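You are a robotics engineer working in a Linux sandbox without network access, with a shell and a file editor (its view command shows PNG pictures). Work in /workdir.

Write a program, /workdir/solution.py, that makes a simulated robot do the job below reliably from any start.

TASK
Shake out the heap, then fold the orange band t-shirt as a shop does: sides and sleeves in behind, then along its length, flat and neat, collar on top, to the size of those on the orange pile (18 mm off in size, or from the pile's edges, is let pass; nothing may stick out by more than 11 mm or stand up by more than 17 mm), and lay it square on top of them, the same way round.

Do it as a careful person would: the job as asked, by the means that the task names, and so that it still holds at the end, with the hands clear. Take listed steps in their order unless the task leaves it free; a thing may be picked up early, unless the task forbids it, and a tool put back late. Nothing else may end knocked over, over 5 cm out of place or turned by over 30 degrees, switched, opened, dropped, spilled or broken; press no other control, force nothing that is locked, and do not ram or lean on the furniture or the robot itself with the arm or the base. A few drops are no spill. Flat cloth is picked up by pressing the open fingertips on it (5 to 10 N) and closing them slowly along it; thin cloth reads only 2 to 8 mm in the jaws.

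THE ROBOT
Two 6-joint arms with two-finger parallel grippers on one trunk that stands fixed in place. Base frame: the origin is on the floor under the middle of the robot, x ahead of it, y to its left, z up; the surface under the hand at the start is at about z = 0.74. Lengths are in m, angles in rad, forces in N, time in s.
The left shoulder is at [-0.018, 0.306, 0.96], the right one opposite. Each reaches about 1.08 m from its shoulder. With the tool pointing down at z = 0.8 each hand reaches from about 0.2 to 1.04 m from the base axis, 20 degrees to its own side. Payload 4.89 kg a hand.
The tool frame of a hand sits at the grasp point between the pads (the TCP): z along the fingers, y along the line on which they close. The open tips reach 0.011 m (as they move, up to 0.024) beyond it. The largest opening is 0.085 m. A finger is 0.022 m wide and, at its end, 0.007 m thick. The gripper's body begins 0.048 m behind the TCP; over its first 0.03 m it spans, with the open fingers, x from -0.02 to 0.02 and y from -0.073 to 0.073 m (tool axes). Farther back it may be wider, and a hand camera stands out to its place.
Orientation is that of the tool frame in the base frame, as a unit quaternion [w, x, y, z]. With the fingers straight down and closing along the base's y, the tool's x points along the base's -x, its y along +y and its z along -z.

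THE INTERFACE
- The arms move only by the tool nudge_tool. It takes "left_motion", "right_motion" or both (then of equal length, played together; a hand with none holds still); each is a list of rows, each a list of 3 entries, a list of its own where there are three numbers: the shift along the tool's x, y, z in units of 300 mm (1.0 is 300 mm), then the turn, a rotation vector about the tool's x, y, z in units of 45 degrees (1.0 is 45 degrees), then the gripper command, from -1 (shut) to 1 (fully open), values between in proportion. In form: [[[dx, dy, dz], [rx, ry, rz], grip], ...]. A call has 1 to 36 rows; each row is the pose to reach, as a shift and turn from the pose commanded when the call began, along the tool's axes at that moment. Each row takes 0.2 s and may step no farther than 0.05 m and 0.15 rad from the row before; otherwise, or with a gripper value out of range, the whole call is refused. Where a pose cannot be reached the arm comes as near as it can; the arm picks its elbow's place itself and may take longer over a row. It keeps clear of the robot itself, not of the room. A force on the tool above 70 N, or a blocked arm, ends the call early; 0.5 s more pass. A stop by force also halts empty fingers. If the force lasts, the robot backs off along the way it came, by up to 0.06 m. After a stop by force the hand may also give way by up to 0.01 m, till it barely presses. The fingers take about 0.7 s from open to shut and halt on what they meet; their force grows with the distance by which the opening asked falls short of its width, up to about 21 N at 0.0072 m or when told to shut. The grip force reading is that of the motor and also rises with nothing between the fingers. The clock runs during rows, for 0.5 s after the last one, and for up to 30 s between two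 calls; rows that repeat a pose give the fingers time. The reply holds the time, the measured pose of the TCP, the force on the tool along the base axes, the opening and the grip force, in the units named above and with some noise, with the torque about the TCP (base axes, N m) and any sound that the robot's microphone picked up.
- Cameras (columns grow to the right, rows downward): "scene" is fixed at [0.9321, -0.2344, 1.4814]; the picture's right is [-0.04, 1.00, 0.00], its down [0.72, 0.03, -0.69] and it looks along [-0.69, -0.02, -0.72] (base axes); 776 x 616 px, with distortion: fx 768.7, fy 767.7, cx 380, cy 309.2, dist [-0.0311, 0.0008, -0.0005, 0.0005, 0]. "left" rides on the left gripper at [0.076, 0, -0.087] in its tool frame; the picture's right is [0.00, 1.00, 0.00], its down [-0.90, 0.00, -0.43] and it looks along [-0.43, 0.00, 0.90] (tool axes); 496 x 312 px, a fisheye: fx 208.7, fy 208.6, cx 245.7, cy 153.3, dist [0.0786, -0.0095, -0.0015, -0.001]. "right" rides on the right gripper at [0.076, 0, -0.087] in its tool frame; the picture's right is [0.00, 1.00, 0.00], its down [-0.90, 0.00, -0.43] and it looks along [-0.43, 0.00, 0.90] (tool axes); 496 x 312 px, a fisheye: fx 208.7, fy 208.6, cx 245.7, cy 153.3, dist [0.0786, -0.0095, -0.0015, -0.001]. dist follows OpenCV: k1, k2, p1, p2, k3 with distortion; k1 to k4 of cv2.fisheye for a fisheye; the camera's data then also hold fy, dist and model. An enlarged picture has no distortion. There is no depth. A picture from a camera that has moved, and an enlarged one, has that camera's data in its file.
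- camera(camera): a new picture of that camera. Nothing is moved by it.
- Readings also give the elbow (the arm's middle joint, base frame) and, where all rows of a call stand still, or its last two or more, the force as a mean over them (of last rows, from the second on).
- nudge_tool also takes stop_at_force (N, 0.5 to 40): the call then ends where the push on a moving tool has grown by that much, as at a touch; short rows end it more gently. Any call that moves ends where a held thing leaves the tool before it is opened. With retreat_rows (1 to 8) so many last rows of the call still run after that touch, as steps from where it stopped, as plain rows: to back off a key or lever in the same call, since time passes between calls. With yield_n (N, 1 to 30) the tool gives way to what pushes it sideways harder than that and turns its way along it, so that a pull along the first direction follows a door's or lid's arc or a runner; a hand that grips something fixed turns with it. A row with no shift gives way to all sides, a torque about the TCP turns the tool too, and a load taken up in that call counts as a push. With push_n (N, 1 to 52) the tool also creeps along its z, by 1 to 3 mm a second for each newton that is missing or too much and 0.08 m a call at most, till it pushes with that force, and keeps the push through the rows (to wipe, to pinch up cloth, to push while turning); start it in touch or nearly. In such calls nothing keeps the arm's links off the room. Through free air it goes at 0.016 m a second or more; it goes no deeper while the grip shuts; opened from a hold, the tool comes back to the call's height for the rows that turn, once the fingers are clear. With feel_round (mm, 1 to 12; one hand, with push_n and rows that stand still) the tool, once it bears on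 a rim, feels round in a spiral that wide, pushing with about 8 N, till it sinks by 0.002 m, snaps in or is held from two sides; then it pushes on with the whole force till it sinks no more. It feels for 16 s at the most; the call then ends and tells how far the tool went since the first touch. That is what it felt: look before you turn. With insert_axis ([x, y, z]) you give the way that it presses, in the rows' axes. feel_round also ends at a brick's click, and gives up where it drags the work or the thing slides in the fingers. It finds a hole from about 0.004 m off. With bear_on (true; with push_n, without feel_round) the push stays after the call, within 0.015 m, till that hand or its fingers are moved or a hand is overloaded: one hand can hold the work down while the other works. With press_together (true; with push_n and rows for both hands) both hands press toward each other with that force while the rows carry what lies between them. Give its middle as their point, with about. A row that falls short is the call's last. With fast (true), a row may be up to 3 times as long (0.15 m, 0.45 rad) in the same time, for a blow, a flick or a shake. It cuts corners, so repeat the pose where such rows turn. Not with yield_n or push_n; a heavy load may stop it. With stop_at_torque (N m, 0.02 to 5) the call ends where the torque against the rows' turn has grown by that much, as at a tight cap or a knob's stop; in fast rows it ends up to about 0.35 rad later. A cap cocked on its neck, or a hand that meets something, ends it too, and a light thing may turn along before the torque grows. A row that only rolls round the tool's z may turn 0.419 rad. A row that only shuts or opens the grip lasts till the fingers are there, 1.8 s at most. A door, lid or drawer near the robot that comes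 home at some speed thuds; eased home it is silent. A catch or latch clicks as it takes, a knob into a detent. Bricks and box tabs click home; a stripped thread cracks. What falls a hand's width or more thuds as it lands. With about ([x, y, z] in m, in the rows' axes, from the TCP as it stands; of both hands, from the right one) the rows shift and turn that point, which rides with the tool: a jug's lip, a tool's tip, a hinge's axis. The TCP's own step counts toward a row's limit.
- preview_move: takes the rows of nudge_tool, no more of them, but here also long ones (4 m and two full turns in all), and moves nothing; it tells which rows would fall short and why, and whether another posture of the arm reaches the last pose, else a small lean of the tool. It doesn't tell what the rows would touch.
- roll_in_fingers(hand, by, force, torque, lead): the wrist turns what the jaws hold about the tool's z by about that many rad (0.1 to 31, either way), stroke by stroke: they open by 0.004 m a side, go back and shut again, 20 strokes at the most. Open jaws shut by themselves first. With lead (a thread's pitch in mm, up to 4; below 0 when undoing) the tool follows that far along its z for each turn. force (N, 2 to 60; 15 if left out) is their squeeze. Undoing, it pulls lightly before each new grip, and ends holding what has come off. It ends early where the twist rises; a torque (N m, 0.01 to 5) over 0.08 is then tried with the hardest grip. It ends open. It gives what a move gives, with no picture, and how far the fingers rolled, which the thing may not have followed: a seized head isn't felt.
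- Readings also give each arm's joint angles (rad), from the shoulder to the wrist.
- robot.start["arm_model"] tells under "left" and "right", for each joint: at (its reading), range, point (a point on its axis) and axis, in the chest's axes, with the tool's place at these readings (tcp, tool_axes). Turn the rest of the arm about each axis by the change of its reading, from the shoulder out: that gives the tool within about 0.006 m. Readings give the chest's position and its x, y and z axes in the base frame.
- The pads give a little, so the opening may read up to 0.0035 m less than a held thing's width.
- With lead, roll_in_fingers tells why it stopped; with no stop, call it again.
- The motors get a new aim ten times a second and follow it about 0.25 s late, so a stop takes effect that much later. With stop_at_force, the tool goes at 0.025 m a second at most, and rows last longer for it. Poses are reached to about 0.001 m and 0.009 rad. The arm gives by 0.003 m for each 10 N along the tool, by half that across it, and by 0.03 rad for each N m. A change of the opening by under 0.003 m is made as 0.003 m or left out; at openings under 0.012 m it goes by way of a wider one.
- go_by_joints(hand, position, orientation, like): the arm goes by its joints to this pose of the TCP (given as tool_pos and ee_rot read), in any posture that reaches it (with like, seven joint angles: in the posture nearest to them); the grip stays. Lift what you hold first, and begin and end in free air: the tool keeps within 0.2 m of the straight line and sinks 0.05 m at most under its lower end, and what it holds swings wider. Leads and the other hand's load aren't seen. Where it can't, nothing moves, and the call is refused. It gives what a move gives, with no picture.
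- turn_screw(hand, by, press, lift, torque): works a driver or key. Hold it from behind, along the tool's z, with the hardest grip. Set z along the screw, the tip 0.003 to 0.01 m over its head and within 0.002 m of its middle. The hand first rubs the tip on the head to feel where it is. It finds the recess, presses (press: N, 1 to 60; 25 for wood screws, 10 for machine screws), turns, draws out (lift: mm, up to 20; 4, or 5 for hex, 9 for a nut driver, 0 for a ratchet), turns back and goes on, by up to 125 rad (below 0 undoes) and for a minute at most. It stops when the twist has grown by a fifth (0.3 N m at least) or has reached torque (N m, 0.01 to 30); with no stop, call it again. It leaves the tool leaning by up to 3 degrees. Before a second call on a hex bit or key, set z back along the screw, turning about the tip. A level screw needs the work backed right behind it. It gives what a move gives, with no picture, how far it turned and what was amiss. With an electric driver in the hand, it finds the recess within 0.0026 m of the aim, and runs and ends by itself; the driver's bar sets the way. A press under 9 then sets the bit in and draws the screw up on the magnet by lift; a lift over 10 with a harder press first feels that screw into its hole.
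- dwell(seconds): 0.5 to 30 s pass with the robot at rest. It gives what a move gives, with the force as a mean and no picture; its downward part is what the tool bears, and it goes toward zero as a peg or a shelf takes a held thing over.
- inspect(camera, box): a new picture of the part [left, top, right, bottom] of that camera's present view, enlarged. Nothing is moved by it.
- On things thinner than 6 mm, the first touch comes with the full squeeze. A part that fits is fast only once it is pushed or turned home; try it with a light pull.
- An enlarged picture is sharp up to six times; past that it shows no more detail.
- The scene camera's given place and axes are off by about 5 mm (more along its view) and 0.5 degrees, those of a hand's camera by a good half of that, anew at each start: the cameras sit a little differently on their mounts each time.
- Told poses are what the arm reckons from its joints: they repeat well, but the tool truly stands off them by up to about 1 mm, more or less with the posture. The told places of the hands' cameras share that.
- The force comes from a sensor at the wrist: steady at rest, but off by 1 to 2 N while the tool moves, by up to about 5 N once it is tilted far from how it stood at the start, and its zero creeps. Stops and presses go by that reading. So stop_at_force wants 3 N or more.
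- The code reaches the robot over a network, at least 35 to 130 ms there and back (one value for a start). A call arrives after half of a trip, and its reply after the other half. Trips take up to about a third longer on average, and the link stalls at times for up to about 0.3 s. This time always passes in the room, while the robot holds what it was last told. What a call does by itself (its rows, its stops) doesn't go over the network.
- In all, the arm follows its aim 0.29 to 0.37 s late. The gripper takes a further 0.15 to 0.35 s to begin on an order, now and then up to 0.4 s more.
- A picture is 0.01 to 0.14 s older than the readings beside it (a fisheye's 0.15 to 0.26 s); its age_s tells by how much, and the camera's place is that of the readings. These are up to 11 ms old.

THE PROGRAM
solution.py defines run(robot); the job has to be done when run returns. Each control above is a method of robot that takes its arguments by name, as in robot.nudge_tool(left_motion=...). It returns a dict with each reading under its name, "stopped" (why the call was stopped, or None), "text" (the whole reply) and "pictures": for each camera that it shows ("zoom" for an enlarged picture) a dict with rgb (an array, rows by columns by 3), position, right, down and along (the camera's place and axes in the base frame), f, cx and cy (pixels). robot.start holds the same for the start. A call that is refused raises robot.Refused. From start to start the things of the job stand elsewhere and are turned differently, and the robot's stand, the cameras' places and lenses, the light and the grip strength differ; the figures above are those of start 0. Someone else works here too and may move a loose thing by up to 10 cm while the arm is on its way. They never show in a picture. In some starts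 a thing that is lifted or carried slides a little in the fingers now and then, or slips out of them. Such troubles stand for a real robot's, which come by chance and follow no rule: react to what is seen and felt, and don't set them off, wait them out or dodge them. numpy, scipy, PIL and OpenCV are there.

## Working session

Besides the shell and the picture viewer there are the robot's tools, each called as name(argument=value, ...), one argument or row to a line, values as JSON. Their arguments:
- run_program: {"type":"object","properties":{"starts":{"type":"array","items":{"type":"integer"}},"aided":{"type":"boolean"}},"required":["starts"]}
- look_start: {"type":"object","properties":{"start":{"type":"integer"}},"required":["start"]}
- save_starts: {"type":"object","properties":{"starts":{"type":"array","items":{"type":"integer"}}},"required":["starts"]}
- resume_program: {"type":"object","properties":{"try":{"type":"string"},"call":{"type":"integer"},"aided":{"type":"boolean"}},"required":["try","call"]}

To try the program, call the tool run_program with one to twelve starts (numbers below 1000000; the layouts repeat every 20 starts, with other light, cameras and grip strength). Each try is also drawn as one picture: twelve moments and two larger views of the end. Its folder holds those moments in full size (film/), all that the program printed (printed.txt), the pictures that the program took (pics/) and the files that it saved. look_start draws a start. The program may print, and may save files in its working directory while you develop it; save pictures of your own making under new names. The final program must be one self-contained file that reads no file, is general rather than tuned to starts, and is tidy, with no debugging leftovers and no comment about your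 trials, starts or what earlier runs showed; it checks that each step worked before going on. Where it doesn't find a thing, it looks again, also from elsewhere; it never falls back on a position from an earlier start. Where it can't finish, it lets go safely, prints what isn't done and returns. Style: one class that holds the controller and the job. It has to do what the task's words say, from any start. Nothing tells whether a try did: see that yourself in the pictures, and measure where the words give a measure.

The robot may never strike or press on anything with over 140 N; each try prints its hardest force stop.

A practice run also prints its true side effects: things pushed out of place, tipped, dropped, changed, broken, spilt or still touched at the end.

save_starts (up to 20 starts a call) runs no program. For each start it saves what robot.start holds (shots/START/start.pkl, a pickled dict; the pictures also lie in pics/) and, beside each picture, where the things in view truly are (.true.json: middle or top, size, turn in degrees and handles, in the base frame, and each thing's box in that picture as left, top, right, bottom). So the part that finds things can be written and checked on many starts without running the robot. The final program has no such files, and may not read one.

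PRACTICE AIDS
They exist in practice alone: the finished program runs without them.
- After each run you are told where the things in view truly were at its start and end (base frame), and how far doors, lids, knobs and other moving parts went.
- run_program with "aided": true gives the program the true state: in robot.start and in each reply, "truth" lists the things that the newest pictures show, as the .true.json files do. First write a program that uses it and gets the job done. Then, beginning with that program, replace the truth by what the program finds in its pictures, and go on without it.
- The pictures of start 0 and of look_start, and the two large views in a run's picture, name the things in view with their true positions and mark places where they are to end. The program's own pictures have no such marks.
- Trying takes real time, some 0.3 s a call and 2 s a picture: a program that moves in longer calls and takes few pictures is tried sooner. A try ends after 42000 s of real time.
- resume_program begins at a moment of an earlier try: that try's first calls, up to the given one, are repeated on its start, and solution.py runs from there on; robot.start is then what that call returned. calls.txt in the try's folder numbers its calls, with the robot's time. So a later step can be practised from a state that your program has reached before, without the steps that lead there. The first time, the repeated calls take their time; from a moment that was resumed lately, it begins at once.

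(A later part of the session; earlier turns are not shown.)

```bash
cd /workdir && sed -n 420,960p dev/main.py
```

```text
            found, off = fit(model, patch.rim, start, rounds=2)
            sides = [np.mean(off[(model[:, 0] * side > 0) & (model[:, 1] > 0)] < 0.01) for side in (1, -1)]
            share = np.mean(off < 0.01) * narrowed
            u, v = to_local(found, patch.rim).T
            if share > best and min(sides) > 0.35 and v.min() > -0.025 and np.abs(u[v < 0.1]).max(initial=0) < 0.205:
                best, frame = share, fit(model, patch.rim, found)[0]
    return frame


def edge_at(patch, frame, outward, across):
    """Where the patch ends toward `outward` ((u, v), along an axis) at this place on the other axis."""
    local = to_local(frame, patch.rim)
    off = np.abs(local @ np.abs(outward[::-1]) - across)
    strip = local[off < off.min() + 0.008]
    return to_world(frame, np.max(strip @ outward) * np.array(outward) + across * np.abs(outward[::-1]))


def sleeve_tip(patch, frame, side):
    local = to_local(frame, patch.rim) * (side, 1)
    reach = np.where(local[:, 1] > 0.22, local[:, 0] + 0.2 * local[:, 1], -1)
    return patch.rim[reach > reach.max() - 0.002].mean(0)


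def flaws(patch, frame):
    """How far the patch is from the flat shirt: at the body and neck, at the sleeves, and sticking out."""
    model, local = outline(), to_local(frame, patch.rim)
    off = cKDTree(local).query(model)[0]
    body = (model[:, 1] < 0.2) | (np.abs(model[:, 0]) < 0.11)
    beyond = max(-cv2.pointPolygonTest(SHIRT.astype(np.float32), (u, v), True) for u, v in local[::3] if v > 0.33 or v < 0.15) \
        if local[:, 1].max() > 0.35 else 1.0
    return np.array([off[body].max(), off[~body].max(), beyond])


def face_up(patch, frame):
    u, v = to_local(frame, patch.printed).T
    return np.sum((np.abs(u) < 0.1) & (v > 0.2) & (v < 0.29)) * MAP_CELL ** 2 > 0.0002


class ShirtFolder:
    """Drives the two arms and does the job."""

    BITE = 0.028
    FOLD_LEAN = 20
    SWEEP = 0.03
    FLAWS = (0.025, 0.1, 0.025)
    SWING = (0.07, -0.5, 0.07)
    EDGE_BITE = 0.04
    EDGE_STEP = 0.006
    LAY_LEAN = 20
    LEFT_LEAN = -20
    RUN_IN = 0.3

    def __init__(self, robot):
        self.robot = robot
        self.reading = robot.start
        self.aim = {hand: self.measured(hand, WIDE_OPEN) for hand in SIGN}
        self.deadline = time.time() + TIME_ALLOWED
        self.camera_shift = np.zeros(3)
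        self.twist = {}           # each hand's yaw, counted from the line between the two
        self.last_held = []       # where the hands last let go
        self.pile = self.pile_rim = self.pile_size = None
        self.shirt = self.frame = None

    # ------------------------------------------------------------ moving

    def measured(self, hand, gap):
        w, x, y, z = self.reading[hand + "_ee_rot"]
        return Pose(np.array(self.reading[hand + "_tool_pos"], float),
                    Rotation.from_quat([x, y, z, w]).as_matrix(), gap)

    def tip(self, hand):
        return fingertips(self.aim[hand])

    def holds(self, hand):
        return self.aim[hand].gap < 0.01 and self.reading[hand + "_grip_width"] > 0.0006

    def path(self, stages):
        """The rows for stages of (pace, {hand: pose}); a hand that a stage leaves out stays."""
        rows = [dict(self.aim)]
        for pace, poses in stages:
            for step in steps_between(rows[-1], kept_apart({**rows[-1], **poses}), pace):
                rows += steps_between(rows[-1], kept_apart(step), min(0.145, 2 * pace))
        return rows[1:]

    def motions(self, rows):
        return {hand + "_motion": [row(self.aim[hand], poses[hand]) for poses in rows] for hand in SIGN}

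    def move(self, *stages, stop_at_force=None):
        """Goes through the stages. A stop that wasn't asked for is a setback."""
        rows = self.path(stages)
        options = {"stop_at_force": stop_at_force} if stop_at_force else {"fast": True}
        for first in range(0, len(rows), 36):
            part = rows[first:first + 36]
            self.reading = self.robot.nudge_tool(**self.motions(part), **options)
            arrived = [self.note_arrival(hand, pose) for hand, pose in part[-1].items()]
            if not all(arrived):
                if stop_at_force:
                    return
                raise Setback(self.reading["stopped"] or "a hand could not go all the way")

    def note_arrival(self, hand, goal):
        """Keeps track of the pose that the robot was last told; tells whether the hand got to its goal."""
        actual = self.measured(hand, goal.gap)
        loaded = length(self.reading[hand + "_wrist_force"]) > 3
        if (self.reading["stopped"] or length(actual.place - goal.place) > 0.015
                or length(turn_between(goal, actual)) > 0.1):
            width = self.reading[hand + "_grip_width"]
            self.aim[hand] = actual._replace(gap=width if width > 0.018 else 0.0)
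            return False
        self.aim[hand] = goal if loaded else blend(goal, actual, 0.4)
        return True

    def pair(self, middle, height, heading, span, inward=(0, 0), ahead=(0, 0)):
        """Both hands, shut, on a level line that runs from the right one to the left one.

        Their fingers lean toward each other by `inward` and square to the line by `ahead`, each (left, right).
        """
        line, poses = direction(heading), {}
        for (hand, sign), toward, square in zip(SIGN.items(), inward, ahead):
            spot = middle + sign * span / 2 * line
            swing, roll = swing_to(hand, spot), 162 - 45 * height
            yaw = np.clip(heading + self.twist[hand], swing - roll, swing + roll)
            poses[hand] = hand_pose(hand, spot, height, yaw, square * direction(heading - 90) - sign * toward * line)
        return poses

    def approach(self, grabs):
        return [(pace, {hand: pinch_pose(hand, grab, height) for hand, grab in grabs.items()})
                for pace, height in ((QUICK, 0.08), (STEADY, 0.025), (0.02, 0.002))]

    def can_pinch(self, grabs):
        return bool(grabs) and "would fall short" not in self.robot.preview_move(
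            **self.motions(self.path(self.approach(grabs))[:36]))["text"]

    def pinch(self, grabs):
        """One finger presses on the cloth, the other sweeps its edge up against it. Gives the places held."""
        self.move(*self.approach(grabs))
        level = {}
        for hand in grabs:
            force = self.reading[hand + "_wrist_force"][2]
            level[hand] = 0.002 + np.clip((force - 7) / 3300, -0.003, 0.01) - 0.001 * (force < 2)
        # The jaws answer later than the arm, so their order runs one row ahead.
        self.move(*[(STEADY, {hand: pinch_pose(hand, grab, level[hand] + 0.00022 * i, min(i / 4, 1))._replace(
            gap=max(0, grab.gap * (3 - i) / 4)) for hand, grab in grabs.items()}) for i in range(7)])
        if not all(self.holds(hand) for hand in grabs):
            raise Missed("a pinch came up empty")
        return {hand: self.tip(hand)[0] for hand in grabs}

    def pinch_pair(self, grabs):
        """Pinches with both hands. Gives the middle, heading and length of the line between them."""
        held = self.pinch(grabs)
        line = held["left"] - held["right"]
        heading = nearest_angle(heading_of(line), 90)
        self.twist = {hand: grab.yaw - heading for hand, grab in grabs.items()}
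        return (held["left"] + held["right"]) / 2, heading, length(line)

    def let_go(self, onward=None, sweep=0.0, gap=0.045):
        """Opens the shut hands toward the cloth's free edge, strokes that edge down and rises."""
        hands = [hand for hand in SIGN if self.aim[hand].gap < 0.01]
        self.last_held = [self.tip(hand)[0] for hand in hands]

        def poses(shift, rise, opened):
            result = {}
            for hand in hands:
                (spot, height), axes = self.tip(hand), self.aim[hand].axes
                spot = spot + shift * (onward[hand] if onward else 0)
                result[hand] = pose_at(hand, spot, height + rise, axes, opened * gap)._replace(gap=gap)
            return result

        if hands:
            stages = [(STEADY, poses(part * gap / 2, 0.0005 * (i + 1), part)) for i, part in enumerate((0, 0.3, 0.7, 1))]
            self.move(*stages, (0.015, poses(gap / 2 + sweep, 0.003, 1)), (GENTLE, poses(gap / 2 + sweep, 0.03, 1)))

    def hover(self, spot, height=0.53, yaw=0):
        """Brings the right hand's camera over the table and the left hand out of its view."""
        goal = {"left": hand_pose("left", (0.5, 0.2), 0.26, -40, gap=WIDE_OPEN),
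                "right": hand_pose("right", spot, height, yaw, gap=WIDE_OPEN)}
        rise = {}
        for hand, pose in self.aim.items():
            here, level = self.tip(hand)
            if level < 0.12:
                rise[hand] = pose_at(hand, here + 0.04 * unit(goal[hand].place[:2] - here), level + 0.07, pose.axes, pose.gap)
        self.move(*[(QUICK, poses) for poses in (rise, goal) if poses])

    # ------------------------------------------------------------ looking

    def picture(self, middle, radius, height):
        """Map of the plane at this height, from an enlarged picture round this spot."""
        pose = self.measured("right", 0)
        sight = np.array([*middle, TABLE + height]) - pose.place - pose.axes @ CAMERA_PLACE
        x, y, z = CAMERA_AXES @ (sight @ pose.axes)
        column, line = (246, 154) + 215 * np.arctan2(np.hypot(x, y), z) * unit((x, y))
        half = np.clip(215 * np.arctan(radius / length(sight)), 40, 190)
        column, line = np.clip(column, half, 495 - half), np.clip(line, 12, 299)
        tall = min(half, line, 311 - line)
        box = [int(value) for value in (column - half, line - tall, column + half, line + tall)]
        picture = self.robot.inspect(camera="right", box=box)["pictures"]["zoom"]
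        return top_view({**picture, "position": picture["position"] + pose.axes @ self.camera_shift}, height)

    def look_down(self, spot, height, yaw=0, hidden=None):
        """The cloth right under the camera, seen without slant."""
        self.hover(spot + CAMERA_PLACE[0] * direction(yaw), 0.45, yaw)
        patches = cloth_patches(self.picture(spot, 0.24, height), hidden)
        return min(patches, key=lambda patch: length(patch.points.mean(0) - spot), default=None)

    def take_as_pile(self, patch):
        """Notes the pile's place if this patch is a printed rectangle; the print lies at the folded end."""
        if patch is None or len(patch.printed) < 200:
            return False
        _, sides, angle = cv2.minAreaRect(patch.rim.astype(np.float32))
        if area(patch) < 0.86 * sides[0] * sides[1] or not 0.185 < min(sides) <= max(sides) < 0.29:
            return False
        to_collar = heading_of(patch.points.mean(0) - patch.printed.mean(0))
        self.pile, self.pile_size = fit_box(patch.rim, nearest_angle(angle, to_collar, 90))
        self.pile_rim = patch.rim
        return True

    def find_pile(self):
        """Measures the pile from straight above, searching the table if it isn't where it was."""
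        hidden = cv2.dilate(filled(self.shirt.rim), disk(0.012)) if self.shirt else None
        if self.pile and self.take_as_pile(self.look_down(self.pile.origin, 0.03, hidden=hidden)):
            return
        for spot in ((0.52, -0.55),) + VIEWPOINTS:
            self.hover(spot)
            if any(self.take_as_pile(patch) for patch in cloth_patches(self.picture(spot, 0.42, 0.03), hidden)):
                self.take_as_pile(self.look_down(self.pile.origin, 0.03, hidden=hidden))
                return
        raise Setback("the pile was not found")

    def align_camera(self):
        """Seen with the hand turned half round, the pile is off by twice the camera's error."""
        before = self.pile, self.pile_size, self.pile_rim
        self.hover(self.pile.origin, 0.45, -90)
        if self.take_as_pile(self.look_down(self.pile.origin, 0.03, -180)):
            error = (self.pile.origin - before[0].origin) / 2
            if length(error) < 0.015:
                self.camera_shift += (-error[0], error[1], 0)
                before = Frame(before[0].origin + error, before[0].heading), before[1], before[2] + error
        self.pile, self.pile_size, self.pile_rim = before
        self.hover(self.pile.origin, 0.5, -90)

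    def survey(self, height=0.004):
        """Looks for the shirt beside the pile."""
        hidden = cv2.dilate(filled(self.pile_rim), disk(0.018))
        for spot in VIEWPOINTS:
            self.hover(spot)
            patches = cloth_patches(self.picture(np.subtract(spot, (0.04, 0)), 0.44, height), hidden)
            if patches:
                middle, radius = enclosing(patches[0])
                closer = cloth_patches(self.picture(middle, radius + 0.07, height), hidden)
                self.shirt = closer[0] if closer and area(closer[0]) > 0.9 * area(patches[0]) else patches[0]
                return
        raise Setback("the shirt was not found")

    def require(self, condition, complaint):
        if not condition:
            raise Setback(complaint)

    def still_holding(self, hands):
        if not all(self.holds(hand) for hand in hands):
            raise Setback("the shirt slipped from the fingers")

    # ------------------------------------------------------------ shaking out

    def shake_by_tip(self):
        """Lifts the shirt by one tip, shakes it and draws it out in a line, its lowest tip last."""
        tips = corners_of(self.shirt)
        if self.last_held:
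            tips.sort(key=lambda tip: -length(tip.place - self.last_held).min())
        else:
            tips.insert(0, loose_end(self.shirt))
        for tip in tips:
            for hand in ("right", "left"):
                grabs = plan_grabs({hand: tip})
                if self.can_pinch(grabs):
                    spot = self.pinch(grabs)[hand]
                    return self.shake_and_draw_out(hand, spot)
        raise Setback("no tip of the shirt is within reach")

    def shake_and_draw_out(self, hand, spot):
        start, end = np.array({"right": ((0.67, -0.02), (0.83, -0.61)), "left": ((0.45, -0.38), (0.88, -0.04))}[hand])
        top = np.array([0.6, -0.26])
        yaw = nearest_angle(heading_of(self.aim[hand].axes[:, 1]) - 90, swing_to(hand, top))

        def stage(pace, place, height):
            return pace, {hand: hand_pose(hand, place, height, yaw)}

        height = self.tip(hand)[1]
        shakes = [stage(0.14, top + (0.05, 0), 0.58), stage(0.14, top - (0.05, 0), 0.62)] * 2
        self.move(stage(GENTLE, spot, height + 0.028), stage(QUICK, (top + spot) / 2, max(0.35, height)),
                  stage(QUICK, top, 0.62), *shakes, stage(STEADY, top, 0.62))
        self.still_holding([hand])
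        self.move(stage(STEADY, start, 0.61), stage(BRISK, 0.4 * start + 0.6 * end, 0.2), stage(STEADY, end, 0.02))
        self.let_go()

    def take_two(self, ways_round, to_heading, way=None):
        """Pinches the first of these pairs of tips (left, right) that the arms can take, if any."""
        for pair in ways_round:
            heading = nearest_angle(heading_of(pair[0].place - pair[1].place), 90)
            if abs(heading - 90) < 115:
                grabs = plan_grabs(dict(zip(SIGN, pair)), to_heading - heading, way)
                if self.can_pinch(grabs):
                    return self.pinch_pair(grabs)
        return None

    def hang(self, held, over, height, to_heading, most):
        """Lifts what both hands hold till it hangs free, turning their line, and pulls it taut. Gives its span."""
        middle, heading, span = held
        parts = np.linspace(0, 1, 4 + int(abs(to_heading - heading) / 60))[1:]
        self.move((GENTLE, self.pair(middle, 0.03, heading, span)),
                  *[(BRISK, self.pair(middle + part * (over - middle), height * part ** 0.6,
                                      heading + part * (to_heading - heading), span)) for part in parts])
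        self.still_holding(SIGN)
        self.move((0.01, self.pair(over, height, to_heading, max(most, span + 0.01))), stop_at_force=3)
        self.still_holding(SIGN)
        return length(self.tip("left")[0] - self.tip("right")[0]) - 0.008

    def lay_away(self, span):
        """Shakes what hangs from both hands and lays it out by drawing it away from the robot."""
        def stage(pace, x, height):
            return pace, self.pair(np.array([x, -0.28]), height, 75, span)

        drop = 0.35 if span > 0.47 else 0.46
        self.move(stage(QUICK, 0.53, 0.48), stage(QUICK, 0.43, 0.5), stage(STEADY, 0.36, 0.5),
                  stage(0.07, max(0.36, 0.75 - drop), drop + 0.01), stage(0.07, 0.76, 0.05), stage(GENTLE, 0.82, 0.008))
        self.still_holding(SIGN)
        self.let_go()

    def lay_by_tips(self, tips):
        """Stretches the shirt between two tips and lays it down again; tells whether it could."""
        pair = sorted(tips, key=lambda tip: -tip.place @ direction(75))
        held = self.take_two([pair, pair[::-1]], 75)
        if held:
            self.lay_away(self.hang(held, np.array([0.47, -0.28]), 0.5, 75, 0.6))
        return bool(held)

    def working_frame(self):
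        """Where the shirt is folded: the collar to the right, clear of the pile."""
        tree = cKDTree(self.pile_rim)
        frames = [Frame(np.array([x, -0.02]), -90.0) for x in np.arange(0.67, 0.705, 0.01)]
        return max(frames, key=lambda frame: min(0.04, tree.query(to_world(frame, outline()))[0].min()))

    def lay_by_hem(self, tips, turn_over):
        """Hangs the shirt from its hem corners and lays it out at the working place; tells whether it could."""
        square = heading_of(tips[0].place - tips[1].place) + 90
        way = direction(nearest_angle(square, heading_of(tips[0].outward + tips[1].outward), 180))
        pair = tips if (direction(square) @ way < 0) != turn_over else tips[::-1]
        held = self.take_two([pair, pair[::-1]], 180, way)
        if not held:
            return False
        x, y = self.working_frame().origin - (0, 0.02)
        span = self.hang(held, np.array([x - 0.03, -0.22]), 0.52, 130, 0.42)
        if not 0.26 < span < 0.38:
            self.lay_away(span)
            return True

        # The left tool lies down to pass under the right arm, whose tool leans outward to lift its elbow.
        def stage(pace, place, height, left, right):
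            return pace, self.pair(np.array([x, place]), height, 180, span, (0, -right), (-left, right / 2))

        out, far, back = self.SWING
        far = max(far, SHOULDER["left"][1] - np.sqrt(1.03 ** 2 - (x - span / 2 - SHOULDER["left"][0]) ** 2))
        self.move((BRISK, self.pair(np.array([x - 0.015, -0.2]), 0.51, 155, span, (0, -10), (-10, 0))),
                  stage(BRISK, -0.2, 0.5, 40, 30), stage(out, far, 0.485, 80, 36), stage(back, -0.3, 0.25, 45, 20),
                  stage(back, y - 0.06, 0.045, 8, 4), stage(GENTLE, y, 0.006, 0, 0))
        self.still_holding(SIGN)
        self.let_go({hand: direction(90) for hand in SIGN}, 0.008)
        return True

    def regrip(self):
        """Takes the shirt by the best two tips that lie open: hem, sleeves, or else the farthest apart."""
        tips = corners_of(self.shirt)
        shape = draped_shirt(self.shirt, self.last_held) if len(self.last_held) == 2 else None
        if self.frame:
            shape = to_world(self.frame, SHIRT)
        if shape is not None:
            hem = nearest_tips(tips, shape[[0, -1]], 0.05)
            if hem and 0.24 < length(hem[0].place - hem[1].place) < 0.38 and self.lay_by_hem(
                    hem, bool(self.frame) and face_up(self.shirt, self.frame)):
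                return True
            sleeves = nearest_tips(tips, shape[[3, -4]], 0.11)
            if sleeves and length(sleeves[0].place - sleeves[1].place) > 0.43 and self.lay_by_tips(sleeves):
                return True
        if len(self.last_held) == 2 and area(self.shirt) < 0.08:
            return False
        pairs = [(a, b) for i, a in enumerate(tips) for b in tips[:i] if length(a.place - b.place) > 0.4
                 and not all(any(length(tip.place - spot) < 0.09 for spot in self.last_held) for tip in (a, b))]
        pairs.sort(key=lambda pair: -length(pair[0].place - pair[1].place))
        return any(self.lay_by_tips(pair) for pair in pairs[:3])

    def lies_ready(self):
        if not self.frame or face_up(self.shirt, self.frame):
            return False
        astray = length(to_local(self.working_frame(), to_world(self.frame, SHIRT)) - SHIRT).max()
        return astray < 0.07 and np.all(flaws(self.shirt, self.frame) < self.FLAWS)

    def spread_out(self):
        """Regrips the shirt till it lies flat and face down at the working place."""
        regrips = 0
        for _ in range(16):
            self.frame = find_hem(self.shirt) if area(self.shirt) > 0.09 else None
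            if self.lies_ready():
                return
            if regrips < 6 and self.regrip():
                regrips += 1
            else:
                self.shake_by_tip()
                regrips = 0
            self.survey()
        raise Setback("the shirt did not come to lie flat")

    # ------------------------------------------------------------ folding

    def turn_over(self, grabs, line, heights, rows, end_lean=0):
        """Pinches an edge and carries it in an arc over the fold line through the point `line`."""
        held = self.pinch(grabs)
        stages = []
        for part in np.linspace(0, 1, rows + 1)[1:]:
            poses = {}
            for hand, grab in grabs.items():
                start = (held[hand] - line) @ grab.outward
                radius = start - 0.006 * part
                spot = held[hand] + (radius * np.cos(np.pi * part) - start) * grab.outward
                height = 0.004 + (heights[hand] - 0.004) * part + 0.8 * radius * np.sin(np.pi * part)
                lean = grab.lean + end_lean * min(1, 1.5 * part) * grab.outward
                poses[hand] = hand_pose(hand, spot, height, grab.yaw, lean)
            stages.append((STEADY, poses))
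        self.move(*stages)
        self.still_holding(SIGN)

    def fold_side(self, side, folded):
        """Folds one side with its sleeve onto the back."""
        width = 0.21
        outward = side * direction(self.frame.heading + 90)
        edges = edge_at(self.shirt, self.frame, (side, 0), 0.018), sleeve_tip(self.shirt, self.frame, side)
        grabs = {hand: grab_at(hand, edge, outward, self.BITE) for hand, edge in zip(SIGN, edges)}
        self.turn_over(grabs, to_world(self.frame, (side * width / 2, 0)),
                       {"left": 0.011, "right": 0.012 + 0.003 * len(folded)}, 11, self.FOLD_LEAN)
        self.let_go({hand: -outward for hand in SIGN}, self.SWEEP)
        self.survey(0.006)
        self.frame, off = fit(outline(width, folded), self.shirt.rim, self.frame)
        edges = [to_local(self.frame, edge_at(self.shirt, self.frame, (side, 0), v))[0] * side
                 for v in np.arange(0.03, 0.42, 0.03)]
        self.require(np.abs(np.subtract(edges, width / 2)).max() < 0.012, "a side fold is not straight")

    def fold_length(self):
        """Folds the hem up to the shoulders."""
        back, across = -direction(self.frame.heading), direction(self.frame.heading + 90)
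        grabs = {}
        for hand, side, inward in (("left", -1, 14), ("right", 1, 10)):
            u = to_local(self.frame, edge_at(self.shirt, self.frame, (side, 0), 0.04))[0] - side * 0.02
            grabs[hand] = grab_at(hand, edge_at(self.shirt, self.frame, (0, -1), u), back, self.BITE + 0.004,
                                  -side * inward * across, 0.003)
        collar = to_local(self.frame, self.shirt.rim)[:, 1].max()
        self.turn_over(grabs, to_world(self.frame, (0, collar - 0.243)), {hand: 0.02 for hand in SIGN}, 14)
        self.let_go({hand: -back for hand in SIGN})
        self.survey(0.012)
        self.frame, size = fit_box(self.shirt.rim, self.frame.heading)
        self.require(np.abs(size - (0.21, 0.235)).max() < 0.014, "the folded shirt is not the size of the pile")

    # ------------------------------------------------------------ stacking

    def stack(self):
        """Lifts the shirt by its fold and lays it over, collar up, on the pile."""
        self.find_pile()
        frame, size = fit_box(self.shirt.rim, self.frame.heading)
        back, across = -direction(frame.heading), direction(frame.heading + 90)
        grabs = {hand: grab_at(hand, edge_at(self.shirt, frame, (0, -1), side * (size[0] / 2 - 0.018)), back,
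                               self.EDGE_BITE, -side * inward * across, self.EDGE_STEP, -90)
                 for hand, side, inward in (("left", -1, 18), ("right", 1, 10))}
        self.hover(VIEWPOINTS[0], 0.3)
        middle, heading, span = self.pinch_pair(grabs)
        u, v = to_local(frame, middle)
        goal = to_world(self.pile, (-u, v))
        to_heading = self.pile.heading + 90 - (heading - nearest_angle(frame.heading - 90, heading))
        ahead = direction(self.pile.heading)
        drop = size[1] / 2 - v

        # The way in swings to the left as far as the left arm's reach needs.
        for slant in range(0, 46, 2):
            way_in = direction(self.pile.heading + slant)
            if length(goal + self.RUN_IN * way_in + span / 2 * direction(to_heading) - SHOULDER["left"][:2]) < 1.055:
                break
        high = PILE_TOP + drop + 0.03
        start, over = middle - 0.5 * drop * back, goal + self.RUN_IN * way_in
        self.move((GENTLE, self.pair(middle, 0.03, heading, span, (14, 14))),
                  (GENTLE, self.pair(middle - 0.15 * drop * back, 0.6 * drop, heading, span, (14, 14))),
                  (GENTLE, self.pair(start, high, heading, span, (14, 14))),
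                  *[(GENTLE, self.pair(start + part * (over - start), high, heading + part * (to_heading - heading), span, (14, 14)))
                    for part in (0.33, 0.66, 1)])
        self.still_holding(SIGN)
        low = PILE_TOP + 0.008
        leans = np.array([self.LEFT_LEAN, self.LAY_LEAN])
        self.move(*[(GENTLE, self.pair(goal + left * way_in, height, to_heading, span, (14, 14), part * leans))
                    for left, height, part in ((self.RUN_IN - 0.03, high - 0.03, 0), (0.08, low + 0.05, 0.7),
                                               (0.025, low + 0.012, 1), (0, low, 1))])
        self.still_holding(SIGN)
        self.let_go({hand: -ahead for hand in SIGN}, 0.005, 0.05)
        self.move((STEADY, {hand: pose._replace(place=pose.place + (0.07, 0.01, 0.06)) for hand, pose in self.aim.items()}))
        self.shirt = self.look_down(self.pile.origin, 0.05)

    # ------------------------------------------------------------ the job

    def put_down(self):
        """Gets the shirt back onto the table from wherever a step broke off."""
        holding = [hand for hand in SIGN if self.holds(hand)]
        if not holding or max(self.tip(hand)[1] for hand in holding) < 0.04:
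            return self.let_go()
        keep, other = ("right", "left") if "right" in holding else ("left", "right")
        pose = self.aim[other]._replace(gap=WIDE_OPEN)
        self.move((STEADY, {other: pose}), (STEADY, {other: pose._replace(place=pose.place + (0, 0, 0.05))}),
                  (QUICK, {other: hand_pose(other, (0.5, 0.3 if other == "left" else -0.72), 0.35, 0, gap=WIDE_OPEN)}))
        self.shake_and_draw_out(keep, self.tip(keep)[0])

    def run(self):
        self.find_pile()
        self.align_camera()
        self.survey()
        steps = [self.spread_out, lambda: self.fold_side(1, (1,)), lambda: self.fold_side(-1, (1, -1)),
                 self.fold_length, self.stack]
        done, troubles, trouble = 0, 0, None
        while done < len(steps) and troubles < 12 and time.time() < self.deadline:
            try:
                if trouble:
                    self.put_down()
                    self.survey()
                trouble = None
                steps[done]()
                done += 1
            except Setback as setback:
                print("Setback:", setback)
                trouble, troubles = setback, troubles + 1
                if not isinstance(setback, Missed):
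                    done = 0
        if done < len(steps):
            print("The shirt is not folded on the pile.")


def run(robot):
    ShirtFolder(robot).run()
```

```bash
cd /workdir && cat dev/wrap.py dev/v1.py dev/mk.sh dev/mock.py dev/crop.py dev/sheet2.py dev/tile.py; ls runs/012_start330 runs/012_start330/film
```

```text
# ======================= dev wrapper
import os, sys, json
sys.path.insert(0, '/workdir/dev')
from geo import save
class Tap:
    def __init__(s, r, d): s.r, s.d, s.start, s.Refused, s.n, s.t0 = r, d, r.start, r.Refused, 0, time.time(); s.truth = {}; s.pile = None; s.t = 0
    def __getattr__(s, name):
        def call(**kw):
            f = sys._getframe(1); who = []
            while f and len(who) < 3:
                if f.f_code.co_name not in ('move', 'wrapped', 'run', '<lambda>', '<genexpr>', '<listcomp>', 'stage'): who.append(f.f_code.co_name)
                f = f.f_back
            r = getattr(s.r, name)(**kw); s.n += 1; s.t = r.get('time', s.t)
            n = len(kw.get('left_motion') or kw.get('right_motion') or [])
            hs = ' | '.join(f"{h[0]} {np.round(r[h+'_tool_pos'],3).tolist()} F{r[h+'_wrist_force']} w{r[h+'_grip_width']}" for h in SIGN if h + '_motion' in kw and h + '_tool_pos' in r and name == 'nudge_tool').replace(', ', ',')
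            s.d.log(f"#{s.n} [{time.time()-s.t0:.0f}] t={s.t:.1f} {name[:4]} {'<'.join(who[:2])}({n})", 'STOP' if r.get('stopped') else '', hs)
            extra = [l for l in r['text'].split('\n') if any(w in l for w in ('short', 'stopped', 'out of reach', 'left the', 'sound', 'heard', 'thud'))]
            if extra: s.d.log('    !', str(extra)[:330])
            for t in r.get('truth', []) or []:
                if 'folded' in t['name'] and t['centre'][2] > 0.762: s.pile = t
                if 'band' in t['name']: s.truth = t
            if name == 'inspect': s.pic = r['pictures']['zoom']
            return r
        return call
class Done(Exception): pass
class Dev(ShirtFolder):
    LIMIT = 190; SPREAD = 112; LENIENT = 90; STRICT = False
    def __init__(s, robot):
        s.f = open('log.txt', 'a'); s.k = int(''.join(c for c in os.getcwd().split('start')[-1].split('_')[0] if c.isdigit()) or 0); s.m = 0; s.act = 'start'
        super().__init__(Tap(robot, s))
    def log(s, *a): print(*a, file=s.f, flush=True)
    def require(s, ok, why):
        if not ok: s.log('    CHECK FAILED', why)
        if s.STRICT: super().require(ok, why)
    def picture(s, *a):
        s.im = super().picture(*a); return s.im
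    def dump(s, name, patch):
        im = s.im.copy(); px = lambda p: tuple(int(v) for v in ((np.asarray(p[:2]) - MAP_CORNER) / MAP_CELL)[::-1]); T = s.robot.truth
        if patch is not None: cv2.polylines(im, [np.array([px(p) for p in patch.rim], np.int32)], True, (0, 255, 0))
        for i, p in enumerate(T.get('own_corners', []) + ([T['neck']] if 'neck' in T else [])): cv2.putText(im, 'HhSsN'[i], tuple(np.add(px(p), (-5, 5)).tolist()), 0, 0.5, (255, 255, 255), 2)
        cv2.putText(im, f"{s.act} {T.get('top_z', '')}", (250, 410), 0, 0.8, (255, 255, 0), 2); save(f'v_{name}.png', im)
        s.log('    ==', name, s.act, 'pic', s.robot.n, patch and round(area(patch), 4), json.dumps({k: T[k] for k in ('own_corners', 'neck', 'lies_open', 'top_z', 'corners') if k in T}).replace(', ', ','))
    def survey(s, *a):
        super().survey(*a); s.dump(str(s.m), s.shirt); s.m += 1; F = None
        if s.act in ('lay_by_hem', 'lay_by_tips') and area(s.shirt) > 0.09:
            F = find_hem(s.shirt)
            if F: s.log('    hem', np.round(F.origin, 3), round(F.heading), 'UP' if face_up(s.shirt, F) else 'down', np.round(1000 * flaws(s.shirt, F)).tolist())
        if s.robot.t > s.LIMIT or (s.robot.t > s.SPREAD and s.act not in ('fold_side', 'fold_length') and not (s.act == 'lay_by_hem' and F and not face_up(s.shirt, F))): raise Done
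        if s.robot.t > s.LENIENT: s.FLAWS = (0.05, 0.15, 0.05)
    def take_as_pile(s, patch):
        ok = super().take_as_pile(patch); t = s.robot.pile
        if ok and t: s.log('    pile', np.round(1000 * to_local(Frame(np.array(t['centre'][:2]), t['yaw'] + 90), s.pile.origin)), round(s.pile.heading - t['yaw'] - 90, 1), np.round(s.pile_size, 3), 'shift', np.round(s.camera_shift, 4))
        return ok
    def put_down(s): s.log('    SETBACK', s.reading['stopped']); s.act = 'put_down'; super().put_down()
    def oblique(s, c, d):
        d = unit(d); s.move((QUICK, {'right': hand_pose('right', np.array(c[:2]) - 0.17 * d, 0.13, heading_of(d), 45 * d, WIDE_OPEN)})); s.picture(c[:2], 0.19, c[2]); save(f'v_o{s.m}.png', s.robot.pic['rgb']); s.m += 1
    def scene(s, c, radius, name):
        from geo import project
        p = s.robot.start['pictures'].get('scene')
        if p is None: return
        u, v = project(p, np.array(c)); k = p['f'] * radius / length(np.array(c) - p['position']); H, W = p['rgb'].shape[:2]
        box = [int(x) for x in (max(u - k, 0), max(v - k, 0), min(u + k, W - 1), min(v + k, H - 1))]
        if box[2] - box[0] > 40 and box[3] - box[1] > 40: s.robot.inspect(camera='scene', box=box); save(f'v_{name}.png', s.robot.pic['rgb'])
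    def still_holding(s, hands):
        if s.act == 'stack':
            s.h = getattr(s, 'h', 0) + 1; s.scene((s.aim['left'].place + s.aim['right'].place) / 2 - (0, 0, 0.08), 0.25, f'h{s.h}'); s.log('    held', json.dumps(s.robot.truth).replace(', ', ','))
        super().still_holding(hands)
    def stack(s):
        s.act = 'stack'; super().stack(); s.dump('P', s.shirt); t = s.robot.pile; T = s.robot.truth
        if t and T:
            F = Frame(np.array(t['centre'][:2]), t['yaw'] + 90)
            s.log('    RESULT', np.round(1000 * to_local(F, np.array(T['corners'])[:, :2])).astype(int).tolist(), 'top', round(T['top_z'] - 0.781, 3), 'neck', np.round(1000 * to_local(F, np.array(T['neck'][:2]))))
        save('v_top.png', s.robot.pic['rgb']); s.m = 90
        s.oblique((*s.pile.origin, 0.04), (0, -1))
for name in ('shake_by_tip', 'lay_by_tips', 'lay_by_hem', 'fold_side', 'fold_length'):
    def make(name):
        def wrapped(s, *a): s.act = name; return getattr(ShirtFolder, name)(s, *a)
        return wrapped
    setattr(Dev, name, make(name))
def run(robot):
    d = Dev(robot); v = variant(d, d.k % 100) or {}; d.__dict__.update(v); d.log('cfg', v)
    try: d.run()
    except Done: d.log('    TIME UP')
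def variant(d, k):
    return dict(SWING=((0.05, -0.52, 0.05), (0.075, -0.5, 0.075), (0.11, -0.48, 0.11))[k % 3], BITE=(0.024, 0.03)[k % 2], FOLD_LEAN=(0, 25)[k // 2 % 2], SWEEP=(0.03, 0)[k // 6 % 2],
                EDGE_BITE=(0.035, 0.048)[k // 3 % 2], EDGE_STEP=(0.004, 0.007)[k % 2], LAY_LEAN=(10, 30)[k // 2 % 2], FLAWS=(0.03, 0.12, 0.03))
#!/bin/bash
cd /workdir; cat dev/main.py dev/wrap.py "$@" > solution.py; python3 -m py_compile solution.py; date
import sys, os, pickle, json, glob, numpy as np, cv2, importlib.util
from scipy.spatial.transform import Rotation as Rot
sys.path.insert(0,'/workdir/dev')
from geo import *; from kin import *
import main as M
class Refused(Exception): pass
def W(o,h,P): return M.to_world(M.Frame(np.array(o),h),P)
SL=np.array([(.172,0),(.174,.27),(.275,.31),(.275,.335),(.1,.35)]); SL=np.vstack([SL,SL[::-1]*(-1,1)])
PR=np.array([(.07,.235),(.07,.3),(-.07,.3),(-.07,.235)])
def states(i):
    o=(0.68,-0.02); up=i%2
    S=[([(0.41,-0.26),(0.49,-0.43),(0.62,-0.39),(0.56,-0.24)],None),([(0.84,-0.63),(0.63,-0.2),(0.68,-0.06),(0.78,-0.2)],None)]
    if i%4==2: S+=[(W((0.84,-0.285),165,[(.285,0),(-.285,0),(-.29,.07),(-.2,.2),(-.02,.36),(.05,.33),(0.02,.2)]),None)]
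    S+=[(W((0.501,-0.195),-15,SL),W((0.501,-0.195),-15,PR) if i%3==0 else None)]
    if up: S+=[(W(o,-90,M.SHIRT),W(o,-90,PR))]
    S+=[(W(o,-90,M.SHIRT),None),(W(o,-90,M.outline(0.21,(1,))),None),(W(o,-90,M.outline(0.21)),None),(W(o,-90,np.maximum(M.outline(0.21),(-1,0.227))),None),(np.zeros((3,2)),None)]
    return S
class Mock:
    Refused=Refused
    def __init__(s,i):
        s.start=pickle.load(open(f'/workdir/shots/{i}/start.pkl','rb')); s.i=i; s.t=0; s.st={}; s.shape=0; s.S=states(i); s.rec=[]; s.shut=False
        for f in glob.glob(f'/workdir/shots/{i}/pics/*true.json'):
            for t in json.load(open(f))['things']:
                if 'folded' in t['name'] and t['centre'][2]>0.76: s.pile=t
        for h in SIDE:
            w,x,y,z=s.start[h+'_ee_rot']; s.st[h]=[np.array(s.start[h+'_tool_pos']),Rot.from_quat([x,y,z,w]).as_matrix(),1.0]
    def rep(s,text=''):
        r=dict(time=s.t,stopped=None,text=text,pictures={},truth=[s.pile])
        for h,(p,R,g) in s.st.items():
            x,y,z,w=Rot.from_matrix(R).as_quat()
            r.update({h+'_tool_pos':list(p),h+'_ee_rot':[w,x,y,z],h+'_wrist_force':[0,0,0],h+'_grip_width':round(max(0.005,(g+1)*0.0425),4),h+'_finger_force':0})
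        return r
    def check(s,ms,fast,long=False):
        txt=''; tr={}
        for h,m in ms.items():
            if m is None: continue
            assert 1<=len(m)<=36; p0,R0,_=s.st[h]; pp,RR=p0,R0; tr[h]=[]
            for i,(d,r,g) in enumerate(m):
                p=p0+R0@np.array(d)*0.3; R=R0@Rot.from_rotvec(np.array(r)*np.pi/4).as_matrix(); k=3 if fast else 1
                assert long or np.linalg.norm(p-pp)<=0.05*k and Rot.from_matrix(RR.T@R).magnitude()<=0.15*k and -1<=g<=1,(h,i)
                q=ik(h,p,R)
                if q is None or np.any(q[0]<RANGE[:,0]) or np.any(q[0]>RANGE[:,1]): txt+=f'{h} row {i} would fall short {np.round(p,2)} {None if q is None else np.round(q[0],2)};'
                pp,RR=p,R; tr[h].append([p,R,g]); n=len(m)
        both=[{h:tr[h][i] if h in tr else s.st[h] for h in SIDE} for i in range(n)]
        cl=[clearance(*b['left'][:2],*b['right'][:2]) for b in both]
        if min(cl)<0.012: txt+=f'would fall short: clearance {min(cl):.3f} row {np.argmin(cl)}'
        return txt,both
    def preview_move(s,left_motion=None,right_motion=None): return dict(text=s.check(dict(left=left_motion,right=right_motion),0,1)[0])
    def nudge_tool(s,left_motion=None,right_motion=None,fast=False,**kw):
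        txt,both=s.check(dict(left=left_motion,right=right_motion),fast)
        if kw.get('stop_at_force'): both=both[:max(1,len(both)//3)]; txt=''
        s.st=dict(both[-1]); s.t+=len(both)*0.2+0.6; s.rec.append((sys._getframe(3).f_code.co_name+'<'+sys._getframe(4).f_code.co_name,both)); shut=any(v[2]<-0.8 for v in s.st.values())
        if s.shut and not shut: s.shape+=1
        s.shut=shut; r=s.rep(txt); r['stopped']='force' if kw.get('stop_at_force') else None; return r
    def tex(s,pile):
        im=np.full((550,600,3),(210,165,105),np.uint8); c=lambda P:np.array([[(y+1)/0.002,(x-0.15)/0.002] for x,y in P],np.int32); t=s.pile
        a,b=s.S[min(s.shape,len(s.S)-1)] if not pile else (W(t['centre'][:2],t['yaw']+90,[(.107,.12),(-.107,.12),(-.107,-.12),(.107,-.12)]),W(t['centre'][:2],t['yaw']+90,PR-(0,.33)))
        cv2.fillPoly(im,[c(a)],(190,95,45))
        if b is not None: cv2.fillPoly(im,[c(b)],(230,210,170))
        return im
    def inspect(s,camera,box):
        if camera=='scene': r=s.rep(); r['pictures']['zoom']=s.start['pictures']['scene']; return r
        assert 0<=box[0]<box[2]<=496 and 0<=box[1]<box[3]<=312,box
        p,R,_=s.st[camera]; ax=np.array([[0,1,0],[-0.903,0,-0.43],[-0.43,0,0.903]])@R.T; pos=p+R@[0.076,0,-0.087]
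        u,v=(box[0]+box[2])/2-246,(box[1]+box[3])/2-154; r=np.hypot(u,v)+1e-9; t=r/212
        al=np.array([np.sin(t)*u/r,np.sin(t)*v/r,np.cos(t)])@ax; ri=np.cross(ax[1],al); ri/=np.linalg.norm(ri); dn=np.cross(al,ri)
        f=248/np.tan(max(box[2]-box[0],box[3]-box[1])/2/210); U,V=np.meshgrid(np.arange(496.)-248,np.arange(496.)-248); D=U[...,None]/f*ri+V[...,None]/f*dn+al; ims=[]
        for pile,z in ((0,0.745),(1,0.77)):
            P=pos+R@[0.003,-0.004,0]+D*((z-pos[2])/D[...,2])[...,None]; ims.append(cv2.remap(s.tex(pile),((P[...,1]+1)/0.002).astype('f4'),((P[...,0]-0.15)/0.002).astype('f4'),1))
        rgb=np.where((ims[1][...,1:2]!=165),ims[1],ims[0])
        r=s.rep(); r['pictures']['zoom']=dict(rgb=rgb,position=pos,right=ri,down=dn,along=al,f=f,cx=248,cy=248); return r
for k in map(int,sys.argv[1:]):
    d=f'/tmp/mock/m_start{k}'; os.system(f'rm -rf {d}; mkdir -p {d}'); os.chdir(d)
    sp=importlib.util.spec_from_file_location('sol','/workdir/solution.py'); m=importlib.util.module_from_spec(sp); sp.loader.exec_module(m)
    r=Mock(k%20); m.run(r); pickle.dump(r.rec,open('rec.pkl','wb')); L=open('log.txt').readlines()
    print(k,'t',round(r.t,1),''.join({'shake_by_tip':'1','lay_by_tips':'2','lay_by_hem':'H','fold_side':'f','fold_length':'L','stack':'P'}.get(l.split()[2],'.') for l in L if '==' in l),[' '.join(L[i-1].split()[3:5])+l[5:150] for i,l in enumerate(L) if 'short' in l or 'FAIL' in l])
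import sys,cv2,numpy as np,glob,re,json
sys.path.insert(0,'/workdir/dev')
from geo import load,save
import main as M
# crop.py run act cols halfx halfy height [ks]: fine maps of every survey after this act
run,act,cols,hx,hy,h=sys.argv[1],sys.argv[2],int(sys.argv[3]),float(sys.argv[4]),float(sys.argv[5]),float(sys.argv[6]); cell=float(sys.argv[7]) if len(sys.argv)>7 else 0.001; out=[]
def fine(p,c,h):
    lens=np.array([[p["f"],0,p["cx"]],[0,p["f"],p["cy"]],[0,0,1]]); axes=np.array([p["right"],p["down"],p["along"]])
    corner=np.array([c[0]-hx,c[1]-hy,0.74+h])-p["position"]; plane=np.column_stack([(0,cell,0),(cell,0,0),corner])
    return cv2.warpPerspective(p["rgb"],lens@axes@plane,(int(2*hy/cell),int(2*hx/cell)),flags=cv2.INTER_CUBIC|cv2.WARP_INVERSE_MAP)
for d in sorted(glob.glob(f'/workdir/runs/{run}_start*')):
    pics=sorted(glob.glob(d+'/pics/*_zoom.png')); i=-1; last=None
    for l in open(d+'/log.txt'):
        if l[0]=='#' and ' insp ' in l: i+=1
        if l.startswith('    ==') and l.split()[2]==act: last=pics[i],json.loads(l[l.index('{'):]),l.split()[1]
    if not last: continue
    f,T,n=last; c=np.mean(T['corners'],0); im=fine(load(f),c,h)
    for j,p in enumerate(T['own_corners']+[T['neck']]): 
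        q=(int((p[1]-c[1]+hy)/cell),int((p[0]-c[0]+hx)/cell)); cv2.circle(im,q,2,(255,255,255),-1); cv2.putText(im,'HhSsN'[j]+str(round(1000*(p[2]-0.74))),(q[0]+4,q[1]),0,0.4,(255,255,255),1)
    cv2.putText(im,f"{d[-3:]}:{n} top {1000*(T['top_z']-0.74):.0f}",(3,14),0,0.5,(255,255,0),1); out.append(im)
out+=[out[0]*0]*(-len(out)%cols); save('/workdir/dev/o.png',np.vstack([np.hstack(out[i:i+cols]) for i in range(0,len(out),cols)]))
import sys,cv2,numpy as np,glob,re
# sheet2.py scale cols dirs... : one row per run of its survey maps
sc,cols=float(sys.argv[1]),int(sys.argv[2]); rows=[]
for d in sys.argv[3:]:
    fs=sorted([f for f in glob.glob(d+'/v_*.png') if re.search(r'v_(\d+|P)\.png',f)],key=lambda f:int(re.search(r'v_(\w+)\.png',f)[1].replace('P','999')))
    ims=[]
    for f in fs:
        im=cv2.resize(cv2.imread(f)[20:425,170:570],None,fx=sc,fy=sc,interpolation=cv2.INTER_AREA)
        cv2.putText(im,d[-3:]+':'+f.split('v_')[-1][:-4],(2,12),0,0.42,(0,255,255),1); ims.append(im)
    ims+=[ims[0]*0]*(-len(ims)%cols)
    rows+=[np.hstack(ims[i:i+cols]) for i in range(0,len(ims),cols)]
cv2.imwrite('/workdir/dev/o.png',np.vstack(rows))
import sys,cv2,numpy as np,os
# tile.py cols size files...
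cols,size=int(sys.argv[1]),int(sys.argv[2]); ims=[]
for f in sys.argv[3:]:
    im=cv2.imread(f); k=size/max(im.shape[:2]); im=cv2.resize(im,None,fx=k,fy=k,interpolation=cv2.INTER_AREA); o=np.zeros((size,size,3),np.uint8); o[:im.shape[0],:im.shape[1]]=im[:size,:size]
    cv2.putText(o,f.split('start')[-1].replace('/pics/',':')[:-4],(3,14),0,0.45,(0,255,255),1); ims.append(o)
ims+=[ims[0]*0]*(-len(ims)%cols)
cv2.imwrite('/workdir/dev/o.png',np.vstack([np.hstack(ims[i:i+cols]) for i in range(0,len(ims),cols)]))
runs/012_start330:
calls.txt
film
film.png
log.txt
pics
printed.txt
solution.py
v_0.png
v_1.png
v_2.png
v_3.png
v_4.png
v_5.png
v_6.png
v_7.png
v_P.png
v_h1.png
v_h2.png
v_o90.png
v_top.png

runs/012_start330/film:
00_0s.png
01_12s.png
02_27s.png
03_39s.png
04_52s.png
05_64s.png
06_85s.png
07_98s.png
08_113s.png
09_130s.png
10_148s.png
11_159s.png
```

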